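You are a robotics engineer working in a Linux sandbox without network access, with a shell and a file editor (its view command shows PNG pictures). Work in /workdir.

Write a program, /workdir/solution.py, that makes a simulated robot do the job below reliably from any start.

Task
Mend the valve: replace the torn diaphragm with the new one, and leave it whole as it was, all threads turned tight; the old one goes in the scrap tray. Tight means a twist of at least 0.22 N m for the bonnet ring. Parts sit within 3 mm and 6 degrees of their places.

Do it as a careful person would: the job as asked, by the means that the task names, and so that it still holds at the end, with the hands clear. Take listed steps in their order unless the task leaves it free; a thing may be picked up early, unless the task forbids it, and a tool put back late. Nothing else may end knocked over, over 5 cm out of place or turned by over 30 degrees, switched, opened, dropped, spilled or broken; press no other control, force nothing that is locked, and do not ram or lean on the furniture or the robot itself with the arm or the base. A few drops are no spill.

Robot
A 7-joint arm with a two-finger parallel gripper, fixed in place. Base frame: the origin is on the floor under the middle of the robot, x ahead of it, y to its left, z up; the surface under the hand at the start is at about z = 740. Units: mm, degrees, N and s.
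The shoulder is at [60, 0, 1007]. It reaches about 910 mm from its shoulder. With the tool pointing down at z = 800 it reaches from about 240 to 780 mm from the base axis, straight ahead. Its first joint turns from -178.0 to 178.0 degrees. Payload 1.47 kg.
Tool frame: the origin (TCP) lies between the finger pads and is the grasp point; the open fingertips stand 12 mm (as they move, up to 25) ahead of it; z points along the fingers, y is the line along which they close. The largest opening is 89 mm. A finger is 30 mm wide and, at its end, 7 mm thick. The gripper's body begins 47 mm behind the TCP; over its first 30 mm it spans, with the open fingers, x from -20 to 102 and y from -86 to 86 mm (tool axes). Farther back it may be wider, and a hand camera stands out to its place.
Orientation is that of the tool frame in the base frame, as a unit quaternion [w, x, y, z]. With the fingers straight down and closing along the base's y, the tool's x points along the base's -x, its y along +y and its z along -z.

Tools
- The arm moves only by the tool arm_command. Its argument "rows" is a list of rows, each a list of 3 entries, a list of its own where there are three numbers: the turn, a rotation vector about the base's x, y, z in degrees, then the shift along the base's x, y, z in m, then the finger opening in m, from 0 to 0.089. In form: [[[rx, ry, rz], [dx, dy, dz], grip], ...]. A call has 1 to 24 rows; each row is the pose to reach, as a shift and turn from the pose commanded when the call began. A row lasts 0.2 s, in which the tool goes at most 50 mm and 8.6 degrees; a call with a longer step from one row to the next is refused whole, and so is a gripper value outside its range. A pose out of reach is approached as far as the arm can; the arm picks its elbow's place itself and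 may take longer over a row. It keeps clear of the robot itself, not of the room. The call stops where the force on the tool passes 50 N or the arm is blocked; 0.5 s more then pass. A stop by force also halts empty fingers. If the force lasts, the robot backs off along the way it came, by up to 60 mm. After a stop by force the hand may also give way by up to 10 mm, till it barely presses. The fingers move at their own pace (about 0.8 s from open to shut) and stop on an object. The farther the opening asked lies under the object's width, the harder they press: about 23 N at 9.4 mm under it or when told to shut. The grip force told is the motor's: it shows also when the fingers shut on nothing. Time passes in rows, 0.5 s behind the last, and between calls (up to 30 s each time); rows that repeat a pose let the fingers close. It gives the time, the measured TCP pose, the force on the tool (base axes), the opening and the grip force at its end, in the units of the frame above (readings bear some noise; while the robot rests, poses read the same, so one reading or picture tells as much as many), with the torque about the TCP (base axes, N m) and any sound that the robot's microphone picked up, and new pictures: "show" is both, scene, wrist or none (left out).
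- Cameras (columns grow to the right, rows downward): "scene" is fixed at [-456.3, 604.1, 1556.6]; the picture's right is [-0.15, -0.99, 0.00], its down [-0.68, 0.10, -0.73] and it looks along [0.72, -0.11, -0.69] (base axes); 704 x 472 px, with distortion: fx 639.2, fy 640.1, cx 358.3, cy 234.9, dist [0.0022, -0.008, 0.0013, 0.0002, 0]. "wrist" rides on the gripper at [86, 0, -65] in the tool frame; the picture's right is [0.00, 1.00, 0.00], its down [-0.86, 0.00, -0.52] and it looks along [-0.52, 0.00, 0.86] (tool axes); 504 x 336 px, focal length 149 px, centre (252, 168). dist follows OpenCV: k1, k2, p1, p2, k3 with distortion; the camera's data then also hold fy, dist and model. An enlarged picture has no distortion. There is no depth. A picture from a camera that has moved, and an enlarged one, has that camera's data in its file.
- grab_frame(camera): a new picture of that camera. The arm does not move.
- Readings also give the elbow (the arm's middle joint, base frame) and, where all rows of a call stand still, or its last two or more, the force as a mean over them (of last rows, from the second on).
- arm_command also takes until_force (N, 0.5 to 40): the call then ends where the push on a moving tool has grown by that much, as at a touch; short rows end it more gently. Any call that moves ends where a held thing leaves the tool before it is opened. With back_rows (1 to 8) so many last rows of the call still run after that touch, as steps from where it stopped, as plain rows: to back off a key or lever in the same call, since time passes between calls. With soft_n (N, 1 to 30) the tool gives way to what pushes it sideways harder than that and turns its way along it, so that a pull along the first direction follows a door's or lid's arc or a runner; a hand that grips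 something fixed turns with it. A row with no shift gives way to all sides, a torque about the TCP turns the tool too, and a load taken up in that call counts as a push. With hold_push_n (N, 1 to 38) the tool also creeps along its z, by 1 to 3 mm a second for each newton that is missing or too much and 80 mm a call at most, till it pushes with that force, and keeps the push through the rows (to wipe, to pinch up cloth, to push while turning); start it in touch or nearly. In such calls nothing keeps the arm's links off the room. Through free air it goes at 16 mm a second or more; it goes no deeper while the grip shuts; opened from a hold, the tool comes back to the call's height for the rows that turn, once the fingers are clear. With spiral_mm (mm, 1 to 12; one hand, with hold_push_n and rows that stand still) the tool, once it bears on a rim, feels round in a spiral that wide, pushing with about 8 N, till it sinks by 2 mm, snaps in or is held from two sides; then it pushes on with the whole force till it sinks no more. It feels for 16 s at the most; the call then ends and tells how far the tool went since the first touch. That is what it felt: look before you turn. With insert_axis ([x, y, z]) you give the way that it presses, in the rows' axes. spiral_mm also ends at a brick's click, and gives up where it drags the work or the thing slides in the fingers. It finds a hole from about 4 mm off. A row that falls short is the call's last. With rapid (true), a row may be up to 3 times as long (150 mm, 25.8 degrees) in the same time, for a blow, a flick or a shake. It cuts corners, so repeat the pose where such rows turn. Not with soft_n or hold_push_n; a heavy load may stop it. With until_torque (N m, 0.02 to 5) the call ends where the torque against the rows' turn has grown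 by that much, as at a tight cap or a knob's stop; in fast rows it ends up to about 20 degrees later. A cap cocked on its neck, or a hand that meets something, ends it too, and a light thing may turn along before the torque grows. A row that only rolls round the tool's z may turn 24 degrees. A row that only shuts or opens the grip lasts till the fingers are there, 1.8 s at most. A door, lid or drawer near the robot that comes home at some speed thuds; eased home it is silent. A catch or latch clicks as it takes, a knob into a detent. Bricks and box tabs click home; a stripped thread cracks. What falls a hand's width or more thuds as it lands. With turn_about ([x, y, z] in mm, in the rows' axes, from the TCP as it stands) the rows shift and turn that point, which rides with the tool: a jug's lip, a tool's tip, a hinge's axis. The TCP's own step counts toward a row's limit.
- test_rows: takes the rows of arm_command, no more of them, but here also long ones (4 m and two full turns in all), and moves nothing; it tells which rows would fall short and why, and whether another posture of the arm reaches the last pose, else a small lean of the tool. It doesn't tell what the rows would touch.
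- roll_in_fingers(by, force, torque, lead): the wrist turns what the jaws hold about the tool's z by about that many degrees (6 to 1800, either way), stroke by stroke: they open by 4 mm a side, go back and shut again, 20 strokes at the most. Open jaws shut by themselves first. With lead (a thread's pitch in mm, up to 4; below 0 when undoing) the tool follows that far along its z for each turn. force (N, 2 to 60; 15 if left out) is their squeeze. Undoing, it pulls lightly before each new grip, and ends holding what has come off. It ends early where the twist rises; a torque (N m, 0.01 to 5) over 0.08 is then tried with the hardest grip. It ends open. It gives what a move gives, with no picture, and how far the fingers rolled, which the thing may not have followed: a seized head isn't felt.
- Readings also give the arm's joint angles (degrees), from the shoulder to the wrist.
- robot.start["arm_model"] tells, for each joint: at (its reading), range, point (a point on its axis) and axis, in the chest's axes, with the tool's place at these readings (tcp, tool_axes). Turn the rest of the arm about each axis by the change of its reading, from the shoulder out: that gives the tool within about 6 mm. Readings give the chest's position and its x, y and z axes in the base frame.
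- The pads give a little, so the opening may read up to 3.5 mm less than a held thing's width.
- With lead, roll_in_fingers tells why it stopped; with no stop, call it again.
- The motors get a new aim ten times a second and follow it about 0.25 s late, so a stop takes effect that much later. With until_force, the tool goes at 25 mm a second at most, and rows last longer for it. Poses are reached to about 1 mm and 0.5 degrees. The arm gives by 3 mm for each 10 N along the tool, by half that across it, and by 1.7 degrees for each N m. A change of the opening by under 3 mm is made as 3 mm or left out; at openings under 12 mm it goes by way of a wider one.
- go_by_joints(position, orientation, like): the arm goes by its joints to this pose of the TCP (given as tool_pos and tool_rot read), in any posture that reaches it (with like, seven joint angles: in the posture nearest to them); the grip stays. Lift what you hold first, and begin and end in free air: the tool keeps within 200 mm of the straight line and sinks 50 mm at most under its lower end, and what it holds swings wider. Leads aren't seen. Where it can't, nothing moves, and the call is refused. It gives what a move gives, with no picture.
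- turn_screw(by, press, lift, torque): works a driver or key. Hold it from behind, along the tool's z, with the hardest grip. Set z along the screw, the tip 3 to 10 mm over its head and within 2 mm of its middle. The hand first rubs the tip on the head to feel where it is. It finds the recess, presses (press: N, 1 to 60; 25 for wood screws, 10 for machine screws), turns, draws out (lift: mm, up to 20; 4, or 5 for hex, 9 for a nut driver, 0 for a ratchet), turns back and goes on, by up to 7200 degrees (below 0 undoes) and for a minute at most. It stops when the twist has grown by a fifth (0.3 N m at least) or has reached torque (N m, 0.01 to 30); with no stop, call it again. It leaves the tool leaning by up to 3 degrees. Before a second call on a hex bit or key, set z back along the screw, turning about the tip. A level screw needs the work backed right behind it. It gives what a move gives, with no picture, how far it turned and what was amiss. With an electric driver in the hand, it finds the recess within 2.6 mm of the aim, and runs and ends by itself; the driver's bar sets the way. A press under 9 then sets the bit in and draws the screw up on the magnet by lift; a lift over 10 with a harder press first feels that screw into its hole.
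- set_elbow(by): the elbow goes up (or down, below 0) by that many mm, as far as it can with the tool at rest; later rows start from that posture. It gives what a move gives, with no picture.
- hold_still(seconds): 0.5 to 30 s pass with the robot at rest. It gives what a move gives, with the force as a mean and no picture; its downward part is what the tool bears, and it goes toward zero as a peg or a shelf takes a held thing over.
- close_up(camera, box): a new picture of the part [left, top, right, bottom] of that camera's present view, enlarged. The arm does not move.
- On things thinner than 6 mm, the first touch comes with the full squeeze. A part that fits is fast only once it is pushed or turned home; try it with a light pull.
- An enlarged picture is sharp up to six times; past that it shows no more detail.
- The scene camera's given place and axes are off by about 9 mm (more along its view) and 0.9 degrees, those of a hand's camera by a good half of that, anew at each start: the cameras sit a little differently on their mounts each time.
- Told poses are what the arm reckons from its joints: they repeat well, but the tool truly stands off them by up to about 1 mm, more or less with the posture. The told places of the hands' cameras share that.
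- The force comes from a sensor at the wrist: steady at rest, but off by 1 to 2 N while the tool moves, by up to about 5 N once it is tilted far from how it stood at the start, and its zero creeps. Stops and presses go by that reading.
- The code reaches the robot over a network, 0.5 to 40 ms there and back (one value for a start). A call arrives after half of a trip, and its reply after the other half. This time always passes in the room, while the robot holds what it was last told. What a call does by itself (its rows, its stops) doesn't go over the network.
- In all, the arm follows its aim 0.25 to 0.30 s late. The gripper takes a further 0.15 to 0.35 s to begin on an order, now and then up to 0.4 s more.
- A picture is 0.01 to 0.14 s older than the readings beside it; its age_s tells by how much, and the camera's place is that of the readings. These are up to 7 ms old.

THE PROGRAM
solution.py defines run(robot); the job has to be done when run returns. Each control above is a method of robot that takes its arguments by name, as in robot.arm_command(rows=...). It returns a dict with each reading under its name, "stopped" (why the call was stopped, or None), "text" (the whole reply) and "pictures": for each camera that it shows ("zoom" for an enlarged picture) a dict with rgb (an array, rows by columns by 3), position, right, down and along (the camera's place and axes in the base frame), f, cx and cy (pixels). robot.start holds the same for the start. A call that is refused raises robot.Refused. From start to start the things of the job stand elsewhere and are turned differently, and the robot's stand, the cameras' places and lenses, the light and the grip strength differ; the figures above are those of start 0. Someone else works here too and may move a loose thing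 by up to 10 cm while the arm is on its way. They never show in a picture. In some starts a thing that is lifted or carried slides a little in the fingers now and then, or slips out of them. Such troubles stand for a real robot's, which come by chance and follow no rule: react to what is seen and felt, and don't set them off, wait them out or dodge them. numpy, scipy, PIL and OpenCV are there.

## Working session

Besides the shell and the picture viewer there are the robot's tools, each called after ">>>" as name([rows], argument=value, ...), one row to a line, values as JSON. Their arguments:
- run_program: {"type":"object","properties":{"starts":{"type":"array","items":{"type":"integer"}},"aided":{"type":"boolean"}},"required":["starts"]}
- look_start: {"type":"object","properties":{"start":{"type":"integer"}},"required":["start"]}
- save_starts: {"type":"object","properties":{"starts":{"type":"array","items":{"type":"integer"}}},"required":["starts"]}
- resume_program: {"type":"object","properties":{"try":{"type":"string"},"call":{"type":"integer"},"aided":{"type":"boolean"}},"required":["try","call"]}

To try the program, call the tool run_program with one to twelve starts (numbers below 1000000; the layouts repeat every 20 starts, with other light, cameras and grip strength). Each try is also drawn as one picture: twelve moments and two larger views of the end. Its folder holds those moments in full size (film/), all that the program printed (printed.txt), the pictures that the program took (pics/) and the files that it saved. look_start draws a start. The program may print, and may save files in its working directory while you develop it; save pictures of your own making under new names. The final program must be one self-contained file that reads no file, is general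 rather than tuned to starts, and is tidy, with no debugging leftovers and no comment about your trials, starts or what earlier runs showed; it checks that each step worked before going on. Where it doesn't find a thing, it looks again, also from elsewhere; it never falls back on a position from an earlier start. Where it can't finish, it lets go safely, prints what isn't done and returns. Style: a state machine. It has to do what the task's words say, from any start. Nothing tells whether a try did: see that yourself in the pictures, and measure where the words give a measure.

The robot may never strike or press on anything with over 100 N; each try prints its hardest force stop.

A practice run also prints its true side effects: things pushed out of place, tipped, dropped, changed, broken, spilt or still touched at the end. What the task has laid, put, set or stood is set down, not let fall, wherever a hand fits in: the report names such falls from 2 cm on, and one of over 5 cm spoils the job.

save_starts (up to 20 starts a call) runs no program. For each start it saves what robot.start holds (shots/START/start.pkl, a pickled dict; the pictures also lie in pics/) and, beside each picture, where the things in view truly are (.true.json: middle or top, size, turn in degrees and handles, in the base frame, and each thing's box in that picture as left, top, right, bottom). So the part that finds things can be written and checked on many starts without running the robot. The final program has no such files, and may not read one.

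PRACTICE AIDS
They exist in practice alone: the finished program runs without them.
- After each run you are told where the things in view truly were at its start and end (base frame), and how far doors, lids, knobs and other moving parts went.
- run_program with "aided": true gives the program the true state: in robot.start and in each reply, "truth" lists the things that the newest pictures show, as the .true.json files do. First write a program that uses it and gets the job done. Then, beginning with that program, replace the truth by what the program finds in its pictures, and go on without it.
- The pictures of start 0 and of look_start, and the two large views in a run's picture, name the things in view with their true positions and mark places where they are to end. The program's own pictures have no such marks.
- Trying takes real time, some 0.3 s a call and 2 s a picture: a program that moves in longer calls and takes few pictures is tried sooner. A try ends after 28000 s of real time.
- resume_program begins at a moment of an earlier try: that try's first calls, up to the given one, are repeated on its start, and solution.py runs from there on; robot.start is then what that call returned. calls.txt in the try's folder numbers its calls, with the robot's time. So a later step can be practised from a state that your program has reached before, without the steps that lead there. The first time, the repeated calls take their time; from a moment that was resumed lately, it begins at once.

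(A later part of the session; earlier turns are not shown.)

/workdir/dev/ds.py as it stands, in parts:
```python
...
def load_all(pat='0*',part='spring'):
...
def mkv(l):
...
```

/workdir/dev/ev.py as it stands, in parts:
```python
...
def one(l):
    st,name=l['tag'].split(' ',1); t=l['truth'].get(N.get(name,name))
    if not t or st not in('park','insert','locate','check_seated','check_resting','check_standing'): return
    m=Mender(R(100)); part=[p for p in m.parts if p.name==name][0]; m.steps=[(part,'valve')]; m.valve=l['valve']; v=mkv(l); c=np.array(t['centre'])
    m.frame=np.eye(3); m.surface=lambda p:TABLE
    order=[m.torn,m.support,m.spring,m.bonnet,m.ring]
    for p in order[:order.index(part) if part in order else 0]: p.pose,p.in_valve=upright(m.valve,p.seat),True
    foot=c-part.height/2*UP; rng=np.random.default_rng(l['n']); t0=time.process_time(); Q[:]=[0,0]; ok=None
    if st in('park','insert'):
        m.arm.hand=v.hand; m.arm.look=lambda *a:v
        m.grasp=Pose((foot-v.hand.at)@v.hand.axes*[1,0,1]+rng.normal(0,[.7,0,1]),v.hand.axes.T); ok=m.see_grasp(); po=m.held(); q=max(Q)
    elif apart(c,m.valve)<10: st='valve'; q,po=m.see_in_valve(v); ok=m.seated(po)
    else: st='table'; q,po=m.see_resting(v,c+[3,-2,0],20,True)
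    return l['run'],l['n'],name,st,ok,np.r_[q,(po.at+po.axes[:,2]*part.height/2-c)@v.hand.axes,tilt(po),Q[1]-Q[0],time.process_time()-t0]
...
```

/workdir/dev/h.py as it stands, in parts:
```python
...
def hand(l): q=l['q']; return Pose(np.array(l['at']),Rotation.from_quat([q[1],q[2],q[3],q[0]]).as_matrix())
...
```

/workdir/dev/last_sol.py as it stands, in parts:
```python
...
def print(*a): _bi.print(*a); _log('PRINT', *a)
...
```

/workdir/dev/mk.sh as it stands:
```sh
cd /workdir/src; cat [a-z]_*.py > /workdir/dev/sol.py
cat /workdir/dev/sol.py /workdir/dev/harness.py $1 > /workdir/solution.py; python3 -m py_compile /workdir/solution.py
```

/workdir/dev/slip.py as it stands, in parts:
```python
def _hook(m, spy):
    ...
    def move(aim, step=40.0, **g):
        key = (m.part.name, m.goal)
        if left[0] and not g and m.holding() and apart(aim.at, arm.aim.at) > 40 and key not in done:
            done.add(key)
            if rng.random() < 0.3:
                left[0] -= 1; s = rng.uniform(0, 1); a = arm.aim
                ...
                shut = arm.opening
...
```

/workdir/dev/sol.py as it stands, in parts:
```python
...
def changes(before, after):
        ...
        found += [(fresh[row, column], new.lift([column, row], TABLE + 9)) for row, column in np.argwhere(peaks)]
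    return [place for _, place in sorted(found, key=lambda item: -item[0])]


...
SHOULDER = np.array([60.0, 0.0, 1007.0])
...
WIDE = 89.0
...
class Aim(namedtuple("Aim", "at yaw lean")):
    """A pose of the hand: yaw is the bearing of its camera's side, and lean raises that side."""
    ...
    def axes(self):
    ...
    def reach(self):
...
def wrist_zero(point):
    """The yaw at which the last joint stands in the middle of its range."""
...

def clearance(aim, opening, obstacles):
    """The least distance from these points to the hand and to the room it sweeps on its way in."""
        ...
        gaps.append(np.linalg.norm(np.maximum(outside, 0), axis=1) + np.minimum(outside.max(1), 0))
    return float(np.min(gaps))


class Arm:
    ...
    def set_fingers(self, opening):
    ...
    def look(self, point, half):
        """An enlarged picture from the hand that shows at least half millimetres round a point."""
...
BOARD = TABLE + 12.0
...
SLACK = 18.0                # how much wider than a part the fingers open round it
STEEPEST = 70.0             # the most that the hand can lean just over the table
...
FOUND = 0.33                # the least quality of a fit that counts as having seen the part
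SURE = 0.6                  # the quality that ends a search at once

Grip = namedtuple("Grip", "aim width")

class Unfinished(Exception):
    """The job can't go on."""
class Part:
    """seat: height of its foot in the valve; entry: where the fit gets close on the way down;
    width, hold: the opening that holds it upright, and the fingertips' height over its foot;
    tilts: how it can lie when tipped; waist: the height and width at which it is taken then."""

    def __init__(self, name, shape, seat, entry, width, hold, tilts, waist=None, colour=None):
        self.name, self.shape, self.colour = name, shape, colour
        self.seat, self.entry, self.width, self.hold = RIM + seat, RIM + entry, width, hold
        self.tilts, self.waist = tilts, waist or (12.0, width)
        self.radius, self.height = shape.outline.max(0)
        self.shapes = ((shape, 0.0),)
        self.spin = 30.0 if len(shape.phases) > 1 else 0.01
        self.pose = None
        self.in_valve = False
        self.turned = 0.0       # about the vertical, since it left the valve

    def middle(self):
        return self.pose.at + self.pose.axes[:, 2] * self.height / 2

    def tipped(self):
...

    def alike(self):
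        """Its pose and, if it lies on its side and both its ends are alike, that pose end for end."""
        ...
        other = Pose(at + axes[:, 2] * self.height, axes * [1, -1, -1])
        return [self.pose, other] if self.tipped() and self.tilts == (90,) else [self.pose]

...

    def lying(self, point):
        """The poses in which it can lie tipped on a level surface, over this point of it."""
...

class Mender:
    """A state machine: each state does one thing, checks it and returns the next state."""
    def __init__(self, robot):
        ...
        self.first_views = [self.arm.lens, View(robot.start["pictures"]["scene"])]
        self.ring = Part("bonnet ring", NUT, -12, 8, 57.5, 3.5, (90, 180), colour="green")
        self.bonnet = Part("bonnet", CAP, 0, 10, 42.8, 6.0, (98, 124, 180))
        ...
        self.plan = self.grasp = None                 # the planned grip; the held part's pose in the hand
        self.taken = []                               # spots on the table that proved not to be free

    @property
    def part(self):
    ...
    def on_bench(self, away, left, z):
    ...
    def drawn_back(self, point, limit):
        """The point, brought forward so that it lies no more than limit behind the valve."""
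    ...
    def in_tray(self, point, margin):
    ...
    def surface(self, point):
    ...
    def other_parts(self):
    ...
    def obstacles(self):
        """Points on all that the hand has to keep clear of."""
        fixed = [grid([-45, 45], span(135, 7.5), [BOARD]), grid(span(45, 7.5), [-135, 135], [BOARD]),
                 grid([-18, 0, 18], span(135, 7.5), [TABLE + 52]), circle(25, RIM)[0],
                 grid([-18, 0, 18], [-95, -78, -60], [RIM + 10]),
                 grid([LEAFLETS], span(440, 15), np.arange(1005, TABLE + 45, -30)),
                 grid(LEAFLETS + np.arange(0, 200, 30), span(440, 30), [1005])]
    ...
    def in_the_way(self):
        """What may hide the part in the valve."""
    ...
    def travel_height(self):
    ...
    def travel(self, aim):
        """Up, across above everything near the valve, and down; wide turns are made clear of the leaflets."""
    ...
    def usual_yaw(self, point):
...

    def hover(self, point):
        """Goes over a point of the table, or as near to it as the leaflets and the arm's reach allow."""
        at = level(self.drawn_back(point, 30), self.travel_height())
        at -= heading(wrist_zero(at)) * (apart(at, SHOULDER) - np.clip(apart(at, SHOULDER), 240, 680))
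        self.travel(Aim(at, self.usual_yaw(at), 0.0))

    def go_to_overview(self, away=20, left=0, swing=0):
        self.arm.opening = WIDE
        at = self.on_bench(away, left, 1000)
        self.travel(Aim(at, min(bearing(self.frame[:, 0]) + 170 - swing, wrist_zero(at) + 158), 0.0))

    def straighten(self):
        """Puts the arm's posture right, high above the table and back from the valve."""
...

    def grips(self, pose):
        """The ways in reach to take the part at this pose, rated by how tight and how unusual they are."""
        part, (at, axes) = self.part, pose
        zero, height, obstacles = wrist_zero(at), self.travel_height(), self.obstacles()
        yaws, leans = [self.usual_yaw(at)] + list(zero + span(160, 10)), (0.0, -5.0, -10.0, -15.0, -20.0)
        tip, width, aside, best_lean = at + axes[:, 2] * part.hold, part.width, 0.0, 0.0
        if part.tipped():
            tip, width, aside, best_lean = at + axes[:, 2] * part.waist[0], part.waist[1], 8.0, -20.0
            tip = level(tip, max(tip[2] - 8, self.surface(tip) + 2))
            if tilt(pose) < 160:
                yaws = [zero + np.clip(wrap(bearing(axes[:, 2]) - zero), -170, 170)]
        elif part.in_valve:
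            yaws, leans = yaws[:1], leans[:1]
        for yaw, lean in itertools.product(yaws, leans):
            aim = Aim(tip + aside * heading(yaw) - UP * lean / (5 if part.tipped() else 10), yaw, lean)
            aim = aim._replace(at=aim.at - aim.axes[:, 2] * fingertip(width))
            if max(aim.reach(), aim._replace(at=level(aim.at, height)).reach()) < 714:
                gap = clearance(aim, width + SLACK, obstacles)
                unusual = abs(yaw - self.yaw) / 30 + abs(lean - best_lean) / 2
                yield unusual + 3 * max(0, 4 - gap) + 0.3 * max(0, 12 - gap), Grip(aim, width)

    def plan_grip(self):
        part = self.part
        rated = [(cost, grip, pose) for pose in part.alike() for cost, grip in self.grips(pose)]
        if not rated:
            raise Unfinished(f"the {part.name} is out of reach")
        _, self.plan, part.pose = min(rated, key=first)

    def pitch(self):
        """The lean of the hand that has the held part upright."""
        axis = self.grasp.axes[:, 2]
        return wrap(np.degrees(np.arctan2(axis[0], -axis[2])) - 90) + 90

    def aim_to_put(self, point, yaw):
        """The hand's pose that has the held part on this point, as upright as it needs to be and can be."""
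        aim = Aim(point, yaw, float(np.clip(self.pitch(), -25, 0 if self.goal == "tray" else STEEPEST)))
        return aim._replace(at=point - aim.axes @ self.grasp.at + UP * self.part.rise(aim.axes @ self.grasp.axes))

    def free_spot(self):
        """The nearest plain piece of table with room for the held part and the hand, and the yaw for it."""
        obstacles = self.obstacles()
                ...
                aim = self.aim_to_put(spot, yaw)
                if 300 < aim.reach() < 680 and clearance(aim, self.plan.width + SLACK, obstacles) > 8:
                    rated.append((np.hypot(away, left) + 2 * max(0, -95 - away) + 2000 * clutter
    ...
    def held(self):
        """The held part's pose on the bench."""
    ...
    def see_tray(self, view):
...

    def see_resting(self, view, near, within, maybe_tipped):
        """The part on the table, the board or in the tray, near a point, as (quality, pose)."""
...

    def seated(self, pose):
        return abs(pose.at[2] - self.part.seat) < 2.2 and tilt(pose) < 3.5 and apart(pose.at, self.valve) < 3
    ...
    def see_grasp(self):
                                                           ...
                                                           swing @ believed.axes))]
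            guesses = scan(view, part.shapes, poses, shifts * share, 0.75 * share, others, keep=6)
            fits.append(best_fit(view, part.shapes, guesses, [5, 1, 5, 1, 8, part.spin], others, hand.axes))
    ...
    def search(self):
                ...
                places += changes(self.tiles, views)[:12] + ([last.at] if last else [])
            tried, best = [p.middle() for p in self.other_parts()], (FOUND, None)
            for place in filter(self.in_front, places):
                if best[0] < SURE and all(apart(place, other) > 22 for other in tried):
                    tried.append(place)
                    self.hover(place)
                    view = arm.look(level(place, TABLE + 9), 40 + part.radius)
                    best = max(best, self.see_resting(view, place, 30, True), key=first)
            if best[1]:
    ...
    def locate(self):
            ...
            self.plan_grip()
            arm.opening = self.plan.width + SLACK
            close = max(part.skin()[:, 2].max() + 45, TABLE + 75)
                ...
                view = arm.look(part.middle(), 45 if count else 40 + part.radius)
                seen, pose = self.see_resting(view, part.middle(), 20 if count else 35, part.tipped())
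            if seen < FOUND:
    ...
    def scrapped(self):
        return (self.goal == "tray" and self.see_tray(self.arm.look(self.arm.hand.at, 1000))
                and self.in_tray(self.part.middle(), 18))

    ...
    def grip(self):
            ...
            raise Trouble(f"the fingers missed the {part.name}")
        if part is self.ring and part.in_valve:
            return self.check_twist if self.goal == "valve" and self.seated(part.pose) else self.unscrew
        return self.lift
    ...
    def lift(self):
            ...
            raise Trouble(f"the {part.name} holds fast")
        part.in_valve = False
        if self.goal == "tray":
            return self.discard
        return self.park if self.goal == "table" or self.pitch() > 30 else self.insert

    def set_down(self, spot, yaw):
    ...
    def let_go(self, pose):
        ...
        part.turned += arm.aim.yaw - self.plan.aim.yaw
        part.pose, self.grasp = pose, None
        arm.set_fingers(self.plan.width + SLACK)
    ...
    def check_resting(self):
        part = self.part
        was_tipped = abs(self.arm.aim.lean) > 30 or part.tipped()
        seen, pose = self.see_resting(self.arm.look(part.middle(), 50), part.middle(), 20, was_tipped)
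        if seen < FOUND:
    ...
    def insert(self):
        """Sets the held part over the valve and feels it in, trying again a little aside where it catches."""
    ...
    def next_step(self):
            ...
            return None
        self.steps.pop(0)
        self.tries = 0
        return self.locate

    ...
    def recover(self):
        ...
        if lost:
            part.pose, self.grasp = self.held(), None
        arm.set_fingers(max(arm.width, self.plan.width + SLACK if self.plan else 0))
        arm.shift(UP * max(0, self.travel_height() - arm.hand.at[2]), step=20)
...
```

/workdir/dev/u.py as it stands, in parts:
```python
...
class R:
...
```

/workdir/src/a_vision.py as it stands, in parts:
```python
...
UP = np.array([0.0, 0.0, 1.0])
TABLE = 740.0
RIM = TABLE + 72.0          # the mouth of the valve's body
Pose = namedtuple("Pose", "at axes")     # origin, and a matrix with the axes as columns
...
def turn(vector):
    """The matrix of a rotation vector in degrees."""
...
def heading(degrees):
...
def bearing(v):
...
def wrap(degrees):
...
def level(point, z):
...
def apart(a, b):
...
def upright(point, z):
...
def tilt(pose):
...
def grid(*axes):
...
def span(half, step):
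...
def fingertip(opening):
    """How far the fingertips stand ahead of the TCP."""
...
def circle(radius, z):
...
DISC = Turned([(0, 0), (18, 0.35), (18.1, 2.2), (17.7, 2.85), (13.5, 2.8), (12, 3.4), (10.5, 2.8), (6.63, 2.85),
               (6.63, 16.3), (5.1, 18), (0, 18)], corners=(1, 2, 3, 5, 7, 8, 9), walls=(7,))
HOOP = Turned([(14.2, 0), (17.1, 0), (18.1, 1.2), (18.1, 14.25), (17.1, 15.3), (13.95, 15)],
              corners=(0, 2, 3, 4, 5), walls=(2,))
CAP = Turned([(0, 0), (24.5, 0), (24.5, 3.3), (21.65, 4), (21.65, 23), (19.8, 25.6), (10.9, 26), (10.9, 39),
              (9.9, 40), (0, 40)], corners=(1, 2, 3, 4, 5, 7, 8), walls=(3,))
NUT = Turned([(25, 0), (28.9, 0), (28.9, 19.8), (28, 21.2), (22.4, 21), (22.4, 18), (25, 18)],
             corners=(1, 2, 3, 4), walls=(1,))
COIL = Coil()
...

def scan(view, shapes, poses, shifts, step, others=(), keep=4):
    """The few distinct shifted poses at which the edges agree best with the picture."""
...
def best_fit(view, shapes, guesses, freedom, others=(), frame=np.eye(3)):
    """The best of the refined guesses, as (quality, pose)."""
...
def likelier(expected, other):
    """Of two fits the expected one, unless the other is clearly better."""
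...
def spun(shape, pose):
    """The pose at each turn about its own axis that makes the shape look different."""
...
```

View /tmp/a.png

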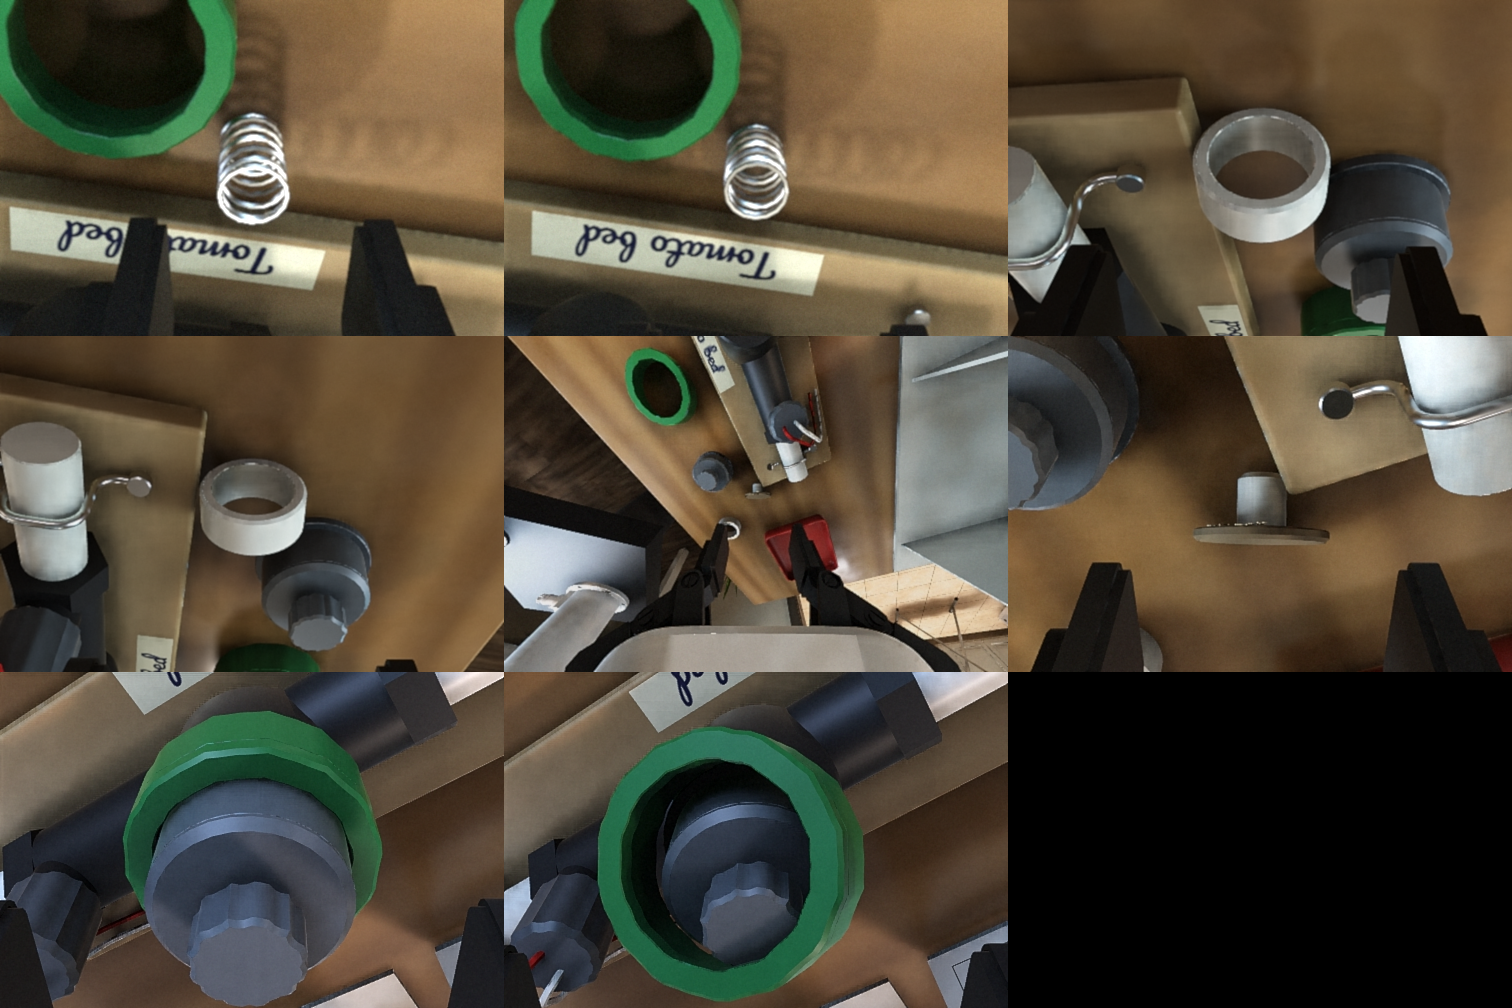

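```bash
cd /workdir; python3 - <<'E'
p='/workdir/src/d_job.py'; s=open(p).read()
def rep(a,b,n=1):
    global s
    assert s.count(a)==n,(s.count(a),a); s=s.replace(a,b)
def between(a,b,new):
    global s
    i=s.index(a); j=s.index(b,i); s=s[:i]+new+s[j:]
rep('''SURE = 0.6                  # the quality that ends a search at once
''','')
rep('''Grip = namedtuple("Grip", "aim width")''','''Grip = namedtuple("Grip", "aim width opening rights")     # rights: leaning the hand can bring the part upright''')
between('    """seat: height','    def middle','''    """seat: height of its foot in the valve; entry: where the fit gets close on the way down;
    width, hold: the opening that holds it upright, and the fingertips' height over its foot;
    sure: the quality of a fit that leaves no doubt; tilts: how else than upright it can come to rest;
    waist: the height and width at which it is taken then."""

    def __init__(self, name, shape, seat, entry, width, hold, sure, tilts, waist=None, colour=None):
        self.name, self.shape, self.colour, self.sure = name, shape, colour, sure
        self.seat, self.entry, self.width, self.hold = RIM + seat, RIM + entry, width, hold
        self.tilts, self.waist = tilts, waist or (12.0, width)
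        self.radius, self.height = shape.outline.max(0)
        self.shapes = ((shape, 0.0),)
        self.spin = 30.0 if len(shape.phases) > 1 else 0.01
        self.pose = None
        self.in_valve = False
        self.fell = False       # since it was last set down
        self.turned = 0.0       # about the vertical, since it left the valve

''')
rep('self.tipped() and self.tilts == (90,)','self.tipped() and 180 not in self.tilts')
between('    def lying(self, point):','class Mender','''    def tilted(self, angles, step):
        """Its poses at these tilts, to all sides, with its middle at the origin."""
        turns = [turn(angle * heading(side)) for angle in angles for side in range(0, 360 if angle % 180 else 1, step)]
        return [pose for axes in turns for pose in spun(self.shape, Pose(-axes[:, 2] * self.height / 2, axes))[::3]]

    def lying(self, point):
        """The poses other than upright in which it can rest on a level surface, over this point of it."""
        return [Pose(level(point + at, point[2] + self.rise(axes)), axes) for at, axes in self.tilted(self.tilts, 15)]

    def holds(self, pose, yaws):
        """Where and how it can be taken: (how unusual, point, yaw, width, rights), and the leeway upward."""
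        at, axis = pose.at, pose.axes[:, 2]
        if not self.tipped():
            return [(0, at + axis * self.hold, yaw, self.width, True) for yaw in yaws], self.height - self.hold - 4.5
        along = bearing(axis)
        waist, middle = (at + axis * z - 14 * UP for z in (self.waist[0], self.height / 2))
        yaws = yaws if tilt(pose) > 160 else [along]
        return ([(0, waist + 8 * heading(yaw), yaw, self.waist[1], True) for yaw in yaws]
                + [(12, waist, along + 180, self.waist[1], False)] * (len(yaws) == 1)
                + [(15, middle, along + side, self.height, False) for side in (90, -90)] * (len(yaws) == 1)), 10.0


''')
between('        self.ring = Part(','        upper = ','''        self.ring = Part("bonnet ring", NUT, -12, 8, 57.5, 3.5, 0.6, (18, 90, 180), colour="green")
        self.bonnet = Part("bonnet", CAP, 0, 10, 42.8, 6.0, 0.56, (18, 98, 124, 180))
        self.spring = Part("spring", COIL, -5, 10, 18.2, 16.5, 0.42, (90,))
        self.support = Part("support ring", HOOP, -5, 0, 35.7, 6.5, 0.7, (22, 90))
        self.torn = Part("torn diaphragm", DISC, -8, 0, 10.8, 9.5, 0.62, (22, 130, 180), (1.5, 33.0))
        self.new = Part("new diaphragm", DISC, -8, 0, 10.8, 9.5, 0.66, (22, 130, 180), (1.5, 33.0), "blue")
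''')
rep('''        self.taken = []                               # spots on the table that proved not to be free
''','''        self.taken = []                               # spots on the table that proved not to be free
        self.tried = []                               # the hand's poses in grips that haven't brought the part up
''')
rep('''        fixed = [grid([-45, 45], span(135, 7.5), [BOARD]), grid(span(45, 7.5), [-135, 135], [BOARD]),
                 grid([-18, 0, 18], span(135, 7.5), [TABLE + 52]), circle(25, RIM)[0],
                 grid([-18, 0, 18], [-95, -78, -60], [RIM + 10]),
''','''        fixed = [grid(span(45, 7.5), span(135, 7.5), [BOARD]), grid([-18, 0, 18], span(135, 7.5), [TABLE + 52]),
                 circle(25, RIM)[0], grid([-18, 0, 18], [-95, -78, -60], [RIM + 10]),
''')
between('    def hover(self, point):','    def straighten','''    def hover(self, point):
        """Goes over a point of the table, or as near to it as the leaflets and the arm's reach allow."""
        at = in_reach(level(self.drawn_back(point, 30), self.travel_height()))
        self.travel(Aim(at, self.usual_yaw(at), 0.0))

    def go_to_overview(self, away=20, left=0, swing=0):
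        self.arm.opening = WIDE
        at = in_reach(self.on_bench(away, left, 1000))
        self.travel(Aim(at, min(bearing(self.frame[:, 0]) + 170 - swing, wrist_zero(at) + 158), 0.0))

''')
between('    def grips(self, pose):','    def aim_to_put','''    def grips(self, pose):
        """The ways to take the part at this pose, each with how unusual it is."""
        part, zero = self.part, wrist_zero(pose.at)
        yaws = [self.usual_yaw(pose.at)] + list(zero + span(160, 10))
        holds, leeway = part.holds(pose, yaws)
        choices = [holds, (0, -5, -10, -15, -20, 10), (0, 10, -10), (0, leeway / 2, leeway), (SLACK, 7)]
        if part.in_valve and not part.tipped():
            choices = [choice[:1] for choice in choices]
        for (unusual, point, yaw, width, rights), lean, aside, raised, slack in itertools.product(*choices):
            yaw = zero + np.clip(wrap(yaw - zero), -170, 170)
            best_lean = np.clip(STEEPEST - tilt(pose), -20, 0) if rights else 0
            unusual += (abs(yaw - self.yaw) / 30 + abs(lean - best_lean) / 2
                        + abs(aside) / 2 + raised / 2 + (SLACK - slack) / 4)
            z = max(point[2] + abs(lean) / 10, self.surface(point) + 2 + abs(lean) / 5) + raised
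            yield unusual, pose, Grip(Aim(level(point, z), yaw, lean), width, width + slack, rights), aside

    def plan_grip(self):
        """Of the grips in reach, the one that is clearest, most like the usual one and hasn't failed."""
        part, height, best = self.part, self.travel_height(), (np.inf, None, None)
        obstacles = self.obstacles()
        obstacles = obstacles[np.hypot(*(obstacles - part.middle())[:, :2].T) < 220]
        for cost, pose, grip, aside in sorted((way for pose in part.alike() for way in self.grips(pose)), key=first):
            if cost >= best[0]:
                break
            aim = grip.aim
            aim = aim._replace(at=aim.at + aside * heading(aim.yaw) - aim.axes[:, 2] * fingertip(grip.width))
            if max(aim.reach(), aim._replace(at=level(aim.at, height)).reach()) < 714:
                gap = clearance(aim, grip.opening, obstacles)
                cost += 20 * (gap < 0.5) + 3 * max(0, 4 - gap) + 0.3 * max(0, 12 - gap)
                cost += 15 * sum(apart(aim.at, old.at) < 7 and abs(aim.yaw - old.yaw) < 25 for old in self.tried)
                best = min(best, (cost, pose, grip._replace(aim=aim)), key=first)
        if best[1] is None:
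            raise Unfinished(f"the {part.name} is out of reach")
        _, part.pose, self.plan = best

    def pitch(self):
        """The lean of the hand that has the held part upright; if none does, the one at which it was taken."""
        axis = self.grasp.axes[:, 2]
        return wrap(np.degrees(np.arctan2(axis[0], -axis[2])) - 90) + 90 if self.plan.rights else self.plan.aim.lean

''')
s=s.replace('self.plan.width + SLACK, obstacles','self.plan.opening, obstacles').replace('arm.opening = self.plan.width + SLACK','arm.opening = self.plan.opening')
rep('arm.set_fingers(max(arm.width, self.plan.width + SLACK if self.plan else 0))','arm.set_fingers(max(arm.width, self.plan.opening if self.plan else 0))')
rep('clearance(aim, self.plan.opening, obstacles) > 8','clearance(aim, self.plan.width + SLACK, obstacles) > 8')
between('    def see_resting(','    def seated','''    def see_resting(self, view, near, within):
        """The part on the table, the board or in the tray, near a point, as (quality, pose)."""
        part, standing, lying = self.part, [(0.0, None)], [(0.0, None)]
        for z in {self.surface(near + shift) for shift in grid(*[span(within, within / 2)] * 2, [0])}:
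            for fits, poses, step, freedom in (
                    (standing, spun(part.shape, upright(near, z)), 0.9, [5, 5, 0.01, 0.01, 0.01, part.spin]),
                    (lying, part.lying(level(near, z)), 1.2, [5, 5, 0.5, 12, 12, 15])):
                guesses = scan(view, part.shapes, poses, grid(span(within, step), span(within, step), [0]), step)
                seen, pose = best_fit(view, part.shapes, guesses, freedom)
                if pose and all(apart(pose.at, p.middle()) > p.radius + 5 for p in self.other_parts()):
                    fits.append((seen - 0.15 * (self.surface(pose.at) != z), pose))
        return likelier(max(standing, key=first), max(lying, key=first))

    def see_in_valve(self, view):
        """The part in or on the valve, seated or not, as (quality, pose)."""
        part = self.part
        others, seat = self.in_the_way(), upright(self.valve, part.seat)
        guesses = scan(view, part.shapes, spun(part.shape, seat), grid(span(2, 0.4), span(2, 0.4), [0]), 0.4, others)
        home = best_fit(view, part.shapes, guesses, [1.5, 1.5, 0.1, 0.5, 0.5, part.spin], others)
        if home[0] > part.sure:
            return home
        guesses = []
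        for angles, rise in (((0, 10, 20), 5), ((0, 12, 24, 36) + (55, 90) * (part is self.spring), 20)):
            middle = seat.at + UP * (part.height / 2 + rise)
            poses = [Pose(middle + at, axes) for at, axes in part.tilted(angles, 30)]
            shifts = grid(span(4 + rise / 3, 1.3), span(4 + rise / 3, 1.3), span(4 + rise / 3, 1.8))
            guesses += scan(view, part.shapes, poses, shifts, 1.3, others)
        return likelier(home, best_fit(view, part.shapes, guesses, [3, 3, 5, 10, 10, part.spin], others))

''')
rep('tried, best = [p.middle()','looked_at, best = [p.middle()')
rep('''                if best[0] < SURE and all(apart(place, other) > 22 for other in tried):
                    tried.append(place)''','''                if best[0] < part.sure and all(apart(place, other) > 22 for other in looked_at):
                    looked_at.append(place)''')
rep('self.see_resting(view, place, 30, True)','self.see_resting(view, place, 30)')
rep('20 if count else 35, part.tipped())','20 if count else 35)')
rep('''        was_tipped = abs(self.arm.aim.lean) > 30 or part.tipped()
''','')
rep('part.middle(), 20, was_tipped)','part.middle(), 20)')
rep('''        return (self.goal == "tray" and self.see_tray(self.arm.look(self.arm.hand.at, 1000))
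                and self.in_tray(self.part.middle(), 18))''','''        """Whether the part is meant for the tray and lies in it; one that fell there is to be set down anew."""
        return (self.goal == "tray" and (not self.part.fell or self.tries > 6)
                and self.see_tray(self.arm.look(self.arm.hand.at, 1000)) and self.in_tray(self.part.middle(), 18))''')
rep('''        arm.opening = self.plan.opening
        self.travel(aim._replace(at=level(aim.at, arm.aim.at[2])))
''','''        arm.opening = self.plan.opening
        self.tried.append(aim)
        self.travel(aim._replace(at=level(aim.at, arm.aim.at[2])))
''')
rep('''        if part is self.ring and part.in_valve:
''','''        if part is self.ring and part.in_valve and part.pose.at[2] < part.entry + 2:
''')
rep('''        part.in_valve = False
        if self.goal == "tray":
            return self.discard
        return self.park if self.goal == "table" or self.pitch() > 30 else self.insert
''','''        part.in_valve, self.tried = False, []
        if self.goal == "tray":
            return self.discard
        return self.insert if self.goal == "valve" and self.plan.rights and self.pitch() < 30 else self.park
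''')
rep('part.pose, self.grasp = pose, None','part.pose, part.fell, self.grasp = pose, False, None')
rep('part.pose, self.grasp = self.held(), None','part.pose, part.fell, self.grasp = self.held(), True, None')
rep('''        self.steps.pop(0)
        self.tries = 0
''','''        self.steps.pop(0)
        self.tries, self.tried = 0, []
''')
open(p,'w').write(s)
p='/workdir/src/c_arm.py'; s=open(p).read()
rep('''def clearance(aim''','''def in_reach(point):
    """The point, or the nearest one at its height to which the upright hand gets with ease."""
    far = apart(point, SHOULDER)
    return point - heading(wrist_zero(point)) * (far - np.clip(far, 240, 660))


def clearance(aim''')
open(p,'w').write(s)
p='/workdir/src/a_vision.py'; s=open(p).read()
rep('sorted(found, key=lambda item: -item[0])]','sorted(found, key=first, reverse=True)]')
rep('others=(), keep=4):','others=(), keep=6):')
open(p,'w').write(s)
E
sed -i 's/, others, keep=6)/, others)/' src/d_job.py; grep -n "keep" src/*.py; cat src/[a-z]_*.py > dev/sol.py; awk 'length>120' dev/sol.py
cat > /tmp/t.py <<'E'
import sys; sys.path.insert(0,'/workdir/dev')
from ds import *
N={'bonnet':'valve bonnet','spring':'valve spring'}
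def setup(run,n,name,frame):
    L=load_all(run,''); l=[x for x in L if x['n']==n][0]; T={}
    for x in L:
        if x['n']<=n: T.update(x['truth'])
    m=Mender(R(100)); m.valve=l['valve']; m.frame=turn(UP*frame); m.yaw=min(frame+150,wrist_zero(m.valve)+150)
    part=[p for p in m.parts if p.name==name][0]; m.steps=[(part,'valve')]
    for p in m.parts:
        t=T.get(N.get(p.name,p.name))
        if t and p is not part: p.pose=upright(t['centre'],t['foot_top_z'][0]); p.in_valve=apart(t['centre'],m.valve)<8
    return m,part,mkv(l),np.array(T[N.get(name,name)]['centre'])
for a in (('031_start112',189,'spring',45),('031_start100',274,'support ring',45),('031_start119',307,'torn diaphragm',45),('031_start114',58,'bonnet ring',0)):
    m,part,v,c=setup(*a); t=time.time()
    q,part.pose=m.see_in_valve(v) if a[3]==0 else m.see_resting(v,c,20); part.in_valve=a[3]==0
    print(a,'q %.2f'%q,part.middle(),c,'tilt %.0f'%tilt(part.pose),'%.1fs'%(time.time()-t))
    for k in range(4):
        t=time.time(); m.plan_grip(); g=m.plan; m.tried.append(g.aim)
        print('   ',g.aim.at-part.middle(),'yaw %.0f lean %.0f'%g.aim[1:],g[1:],'gap %.1f'%clearance(g.aim,g.opening,m.obstacles()),'%.1fs'%(time.time()-t))
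E
python3 /tmp/t.py
```

```text
src/a_vision.py:20:    return v / np.maximum(np.linalg.norm(v, axis=-1, keepdims=True), 1e-9)
src/a_vision.py:285:def scan(view, shapes, poses, shifts, step, others=(), keep=4):
src/a_vision.py:296:        for _ in range(keep):
src/a_vision.py:300:    return [pose for _, pose in sorted(found, key=first, reverse=True)[:keep]]
src/d_job.py:160:        """Points on all that the hand has to keep clear of."""
src/d_job.py:426:        """Finds the way the pipe runs, the tray and the new diaphragm, and keeps pictures of the bare table."""
('031_start112', 189, 'spring', 45) q 0.44 [109.48 518.44 753.  ] [109. 517. 753.] tilt 0 5.1s
    [ 5.8   8.15 28.99] yaw 235 lean 0 (18.2, 36.2, True) gap 3.8 0.9s
    [-7.02  7.13 31.49] yaw 135 lean 0 (18.2, 36.2, True) gap 4.5 1.2s
    [ 5.8   8.15 28.99] yaw 55 lean 0 (18.2, 36.2, True) gap 3.8 1.9s
    [-1.81  1.29 34.39] yaw 145 lean -5 (18.2, 36.2, True) gap 2.5 2.4s
('031_start100', 274, 'support ring', 45) q 0.80 [254.35 376.39 757.7 ] [255. 378. 757.] tilt 90 2.3s
    [ 19.4  -23.92  21.53] yaw -51 lean -20 (35.7, 53.7, True) gap 3.4 0.3s
    [ 13.1  -16.16  21.53] yaw -51 lean -20 (35.7, 53.7, True) gap 1.4 0.4s
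    [-1.72 -1.39 21.77] yaw 219 lean -5 (np.float64(15.3), np.float64(33.3), False) gap 3.7 0.5s
    [ 6.05  4.91 21.77] yaw 219 lean -5 (np.float64(15.3), np.float64(33.3), False) gap 3.3 0.9s
('031_start119', 307, 'torn diaphragm', 45) q 0.44 [313.67 401.98 749.72] [314. 402. 750.] tilt 130 2.0s
    [  6.94 -14.15  17.12] yaw -64 lean 0 (33.0, 51.0, False) gap 11.1 0.2s
    [ 3.49 -7.11 18.02] yaw -64 lean -5 (33.0, 51.0, False) gap 3.5 0.2s
    [  5.31 -10.83  23.74] yaw 116 lean 10 (33.0, 51.0, True) gap 5.2 0.2s
    [-5.93 -2.91 29.92] yaw 206 lean -15 (np.float64(18.0), np.float64(36.0), False) gap 3.7 0.3s
('031_start114', 58, 'bonnet ring', 0) q 0.72 [549.78 349.12 834.99] [551. 349. 835.] tilt 34 2.9s
    [-8.75 -0.79  8.73] yaw 185 lean 0 (57.5, 75.5, True) gap 13.1 0.0s
    [-18.71  -1.69   8.73] yaw 185 lean 0 (57.5, 75.5, True) gap 13.1 0.0s
    [1.21 0.11 8.73] yaw 185 lean 0 (57.5, 75.5, True) gap 13.1 0.0s
    [-8.75 -0.79  8.73] yaw 185 lean 0 (57.5, 75.5, True) gap 13.1 0.1sTraceback (most recent call last):
  File "<stdin>", line 204, in <module>
  File "<stdin>", line 4, in rep
AssertionError: (0, 'sorted(found, key=lambda item: -item[0])]')
```

```bash
cd /workdir; python3 - <<'E'
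p='/workdir/src/d_job.py'; s=open(p).read()
def rep(a,b,n=1):
    global s
    assert s.count(a)==n,(s.count(a),a); s=s.replace(a,b)
def between(a,b,new):
    global s
    i=s.index(a); j=s.index(b,i); s=s[:i]+new+s[j:]
between('    def holds(self','class Mender','''    def holds(self, pose, yaws):
        """Where it can be taken, as (how unusual, the fingertips' place, yaw, width, rights)."""
        at, axis = pose.at, pose.axes[:, 2]
        if not self.tipped():
            return [(abs(aside) / 2, at + axis * self.hold + aside * heading(yaw), yaw, self.width, True)
                    for yaw in yaws for aside in (0, 10, -10)]
        waist, middle = (at + axis * z - 14 * UP for z in (self.waist[0], self.height / 2))
        if tilt(pose) > 160:
            return [(0, waist + 8 * heading(yaw), yaw, self.waist[1], True) for yaw in yaws]
        along = bearing(axis)
        holds = [(0, waist + 8 * heading(along), along, self.waist[1], True)]
        for yaw, aside in itertools.product((along, along + 180), (0, 10, -10)):
            holds += [(12 + abs(aside) / 2, waist + aside * heading(yaw), yaw, self.waist[1], False),
                      (15 + abs(aside) / 2, middle + aside * heading(yaw + 90), yaw + 90, self.height, False)]
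        return holds


''')
between('    def grips(self, pose):','    def pitch(self)','''    def grips(self, pose):
        """The ways to take the part at this pose, as (how unusual, pose, grip with the fingertips' place)."""
        part, zero = self.part, wrist_zero(pose.at)
        leeway = 10.0 if part.tipped() else part.height - part.hold - 4.5
        choices = [part.holds(pose, [self.usual_yaw(pose.at)] + list(zero + span(160, 10))),
                   (0, -5, -10, -15, -20, 10), (0, leeway / 2, leeway), (SLACK, 7)]
        if part.in_valve and not part.tipped():
            choices = [choice[:1] for choice in choices]
        surface, righting = self.surface(part.middle()), np.clip(STEEPEST - tilt(pose), -20, 0)
        for (unusual, point, yaw, width, rights), lean, raised, slack in itertools.product(*choices):
            yaw = zero + min(max(wrap(yaw - zero), -170), 170)
            unusual += abs(yaw - self.yaw) / 30 + abs(lean - righting * rights) / 2 + raised / 2 + (SLACK - slack) / 4
            z = max(point[2] + abs(lean) / 10, surface + 2 + abs(lean) / 5) + raised
            yield unusual, pose, Grip(Aim(level(point, z), yaw, lean), width, width + slack, rights)

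    def plan_grip(self):
        """Of the grips in reach, the one that is clearest, most like the usual one and hasn't failed."""
        part, height, best = self.part, self.travel_height(), (np.inf, None, None)
        obstacles = self.obstacles()
        obstacles = obstacles[np.hypot(*(obstacles - part.middle())[:, :2].T) < 260]
        for cost, pose, grip in sorted((way for pose in part.alike() for way in self.grips(pose)), key=first):
            if cost >= best[0]:
                break
            aim = grip.aim._replace(at=grip.aim.at - grip.aim.axes[:, 2] * fingertip(grip.width))
            if max(aim.reach(), aim._replace(at=level(aim.at, height)).reach()) < 714:
                gap = clearance(aim, grip.opening, obstacles)
                cost += 20 * (gap < 0.5) + 3 * max(0, 4 - gap) + 0.3 * max(0, 12 - gap)
                cost += 15 * sum(apart(aim.at, old.at) < 7 and abs(aim.yaw - old.yaw) < 25 for old in self.tried)
                best = min(best, (cost, pose, grip._replace(aim=aim)), key=first)
        if best[1] is None:
            raise Unfinished(f"the {part.name} is out of reach")
        _, part.pose, self.plan = best

''')
open(p,'w').write(s)
p='/workdir/src/c_arm.py'; s=open(p).read()
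rep('    return float(np.min(gaps))','    return float(np.min(gaps, initial=100.0))')
open(p,'w').write(s)
E
sed -i 's/key=lambda item: -item\[0\]/key=first, reverse=True/' src/b_colour.py; sed -i 's/others=(), keep=4):/others=(), keep=6):/' src/a_vision.py
cat src/[a-z]_*.py > dev/sol.py; awk 'length>120' dev/sol.py; python3 /tmp/t.py
sed -i 's/c+\[3,-2,0\],20,True)/c+[3,-2,0],20)/; s/m.surface=lambda p:TABLE/m.surface=lambda p:TABLE+4*(name[0]=="t")/' dev/ev.py; time OMP_NUM_THREADS=1 python3 dev/ev.py '' 2
```

```text
('031_start112', 189, 'spring', 45) q 0.44 [109.48 518.44 753.  ] [109. 517. 753.] tilt 0 4.9s
    [ 5.8   8.15 28.99] yaw 235 lean 0 (18.2, 36.2, True) gap 3.8 0.9s
    [-7.02  7.13 31.49] yaw 135 lean 0 (18.2, 36.2, True) gap 4.5 1.2s
    [ 5.8   8.15 28.99] yaw 55 lean 0 (18.2, 36.2, True) gap 3.8 1.9s
    [-1.81  1.29 34.39] yaw 145 lean -5 (18.2, 36.2, True) gap 2.5 2.4s
('031_start100', 274, 'support ring', 45) q 0.80 [254.35 376.39 757.7 ] [255. 378. 757.] tilt 90 2.4s
    [ 13.1  -16.16  21.53] yaw -51 lean -20 (35.7, 53.7, True) gap 1.4 0.3s
    [-1.72 -1.39 21.77] yaw 219 lean -5 (np.float64(15.3), np.float64(33.3), False) gap 3.7 0.4s
    [ 6.05  4.91 21.77] yaw 219 lean -5 (np.float64(15.3), np.float64(33.3), False) gap 3.3 1.0s
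    [ 0.    0.   21.37] yaw 39 lean 0 (np.float64(15.3), np.float64(33.3), False) gap 2.1 1.1s
('031_start119', 307, 'torn diaphragm', 45) q 0.44 [313.67 401.98 749.72] [314. 402. 750.] tilt 130 2.2s
    [ 4.43 -9.04 23.74] yaw 116 lean 10 (33.0, 51.0, False) gap 3.9 0.1s
    [  6.94 -14.15  17.12] yaw -64 lean 0 (33.0, 51.0, False) gap 11.1 0.2s
    [  8.84 -18.02  18.74] yaw 116 lean 10 (33.0, 51.0, False) gap 4.7 0.2s
    [ 3.49 -7.11 18.02] yaw -64 lean -5 (33.0, 51.0, False) gap 3.5 0.2s
('031_start114', 58, 'bonnet ring', 0) q 0.72 [549.78 349.12 834.99] [551. 349. 835.] tilt 34 3.0s
    [-8.75 -0.79  8.73] yaw 185 lean 0 (57.5, 75.5, True) gap 13.1 0.0s
    [-16.1   -1.45   9.43] yaw 185 lean -20 (57.5, 75.5, True) gap 13.2 0.0s
    [-0.78 -0.07  8.73] yaw 185 lean 0 (57.5, 75.5, False) gap 13.1 0.0s
    [-8.75 -0.79  8.73] yaw 185 lean 0 (57.5, 75.5, True) gap 13.1 0.0smultiprocessing.pool.RemoteTraceback: 
"""
Traceback (most recent call last):
  File "/workdir/dev/ev.py", line 21, in one
    m.grasp=Pose((foot-v.hand.at)@v.hand.axes*[1,0,1]+rng.normal(0,[.7,0,1]),v.hand.axes.T); ok=m.see_grasp(); po=m.held(); q=max(Q)
                                                                                                ~~~~~~~~~~~^^
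  File "/workdir/dev/sol.py", line 958, in see_grasp
    return abs(self.grasp.at[0]) < 5 and -3 < sunk < 3.5 and abs(self.pitch()) < (3 if part is self.ring else 6.5)
                                                                 ~~~~~~~~~~^^
  File "/workdir/dev/sol.py", line 835, in pitch
    return wrap(np.degrees(np.arctan2(axis[0], -axis[2])) - 90) + 90 if self.plan.rights else self.plan.aim.lean
                                                                        ^^^^^^^^^^^^^^^^
AttributeError: 'NoneType' object has no attribute 'rights'
"""

The above exception was the direct cause of the following exception:

Traceback (most recent call last):
  File "/workdir/dev/ev.py", line 26, in <module>
    r=[x for x in Pool(2).map(one,D[::int(sys.argv[2])]) if x]; pickle.dump(r,open('/tmp/r.pkl','wb'))
                  ~~~~~~~~~~~^^^^^^^^^^^^^^^^^^^^^^^^^^^
AttributeError: 'NoneType' object has no attribute 'rights'

real	0m21.303s
user	0m31.579s
sys	0m0.719s
```

```bash
cd /workdir; sed -i 's|z = max(point\[2\] + abs(lean) / 10, surface + 2 + abs(lean) / 5) + raised|z = max(point[2] + raised + abs(lean) / 10, surface + 2 + abs(lean) / 5)|' src/d_job.py; sed -i 's/m.frame=np.eye(3); m.surface/m.plan=Grip(None,0,0,True); m.frame=np.eye(3); m.surface/' dev/ev.py; sed -i 's/rng.random() < 0.3/rng.random() < 0.35/' dev/slip.py; sh dev/mk.sh /workdir/dev/slip.py;  time OMP_NUM_THREADS=1 python3 dev/ev.py '' 2
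```

```text
('bonnet', 'insert') 11 qmin 0.41 mean [ 0.48 -0.39  0.12  0.28  0.07 -0.    0.65] sd [0.36 0.38 0.47] wide max 0.00
('bonnet', 'park') 6 qmin 0.52 mean [ 0.56  0.07 -0.13  0.05  0.09 -0.    0.63] sd [0.51 0.39 0.22] wide max 0.00
('bonnet', 'table') 24 qmin 0.59 mean [ 0.67 -0.18 -0.02  0.    0.   -0.3   1.63] sd [0.36 0.55 0.  ] wide max -0.24
('bonnet', 'valve') 15 qmin 0.57 mean [ 0.61  0.01  0.07 -0.    0.13  0.    0.32] sd [0.31 0.36 0.01] wide max 0.00
('bonnet ring', 'insert') 9 qmin 0.59 mean [ 0.66 -0.34  0.11 -0.1   0.04 -0.    0.61] sd [0.54 0.37 0.36] wide max -0.00
('bonnet ring', 'park') 9 qmin 0.64 mean [ 0.7  -0.16  0.16  0.21  0.   -0.    0.59] sd [0.22 0.41 0.24] wide max 0.00
('bonnet ring', 'table') 21 qmin 0.72 mean [ 0.82  0.15  0.36  0.4   0.   -0.16  1.09] sd [0.3  0.51 0.  ] wide max -0.14
('bonnet ring', 'valve') 22 qmin 0.65 mean [ 0.71 -0.08 -0.01 -0.34  0.19  0.    0.31] sd [0.37 0.31 0.45] wide max 0.00
('new diaphragm', 'insert') 8 qmin 0.59 mean [ 0.65 -0.25  0.02  0.06  0.19 -0.    0.36] sd [0.26 0.37 0.32] wide max 0.00
('new diaphragm', 'table') 16 qmin 0.81 mean [ 0.86 -0.17  0.04  0.    0.   -0.16  1.05] sd [0.38 0.38 0.01] wide max -0.03
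('new diaphragm', 'valve') 7 qmin 0.73 mean [ 0.76 -0.03  0.24 -0.01  0.05  0.    0.16] sd [0.46 0.5  0.01] wide max 0.00
('spring', 'insert') 15 qmin 0.42 mean [ 0.5   0.39 -0.11 -0.37  0.05 -0.01  2.38] sd [0.54 0.35 0.57] wide max 0.02
('spring', 'park') 9 qmin 0.45 mean [ 0.53  0.18  0.16 -0.19  0.06 -0.    2.36] sd [0.71 0.38 0.42] wide max 0.01
('spring', 'table') 21 qmin 0.36 mean [ 0.44 -0.09  0.11 -0.    0.   -0.13  2.51] sd [0.52 0.53 0.01] wide max -0.07
('spring', 'valve') 12 qmin 0.46 mean [ 0.49 -0.08  0.18 -0.01  0.2   0.    0.3 ] sd [0.44 0.37 0.  ] wide max 0.00
('support ring', 'insert') 10 qmin 0.66 mean [ 0.74  0.3   0.02 -0.14  0.04  0.    0.47] sd [0.39 0.24 0.34] wide max 0.00
('support ring', 'park') 6 qmin 0.71 mean [0.76 0.03 0.17 0.02 0.   0.   0.45] sd [0.2  0.43 0.33] wide max 0.01
('support ring', 'table') 24 qmin 0.83 mean [ 0.89  0.04  0.15 -0.65  0.   -0.29  1.11] sd [0.44 0.37 0.  ] wide max -0.11
('support ring', 'valve') 16 qmin 0.77 mean [ 0.8   0.13  0.21 -0.66  0.13  0.    0.19] sd [0.41 0.39 0.01] wide max 0.00
('torn diaphragm', 'table') 30 qmin 0.61 mean [ 0.7  -0.05  0.07 -0.    0.   -0.11  1.04] sd [0.4  0.37 0.  ] wide max 0.08
('torn diaphragm', 'valve') 6 qmin 0.69 mean [ 0.71 -0.21 -0.01  0.    0.06  0.    0.17] sd [0.27 0.34 0.01] wide max 0.00
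real	2m59.360s
user	5m22.983s
sys	0m4.231s
```

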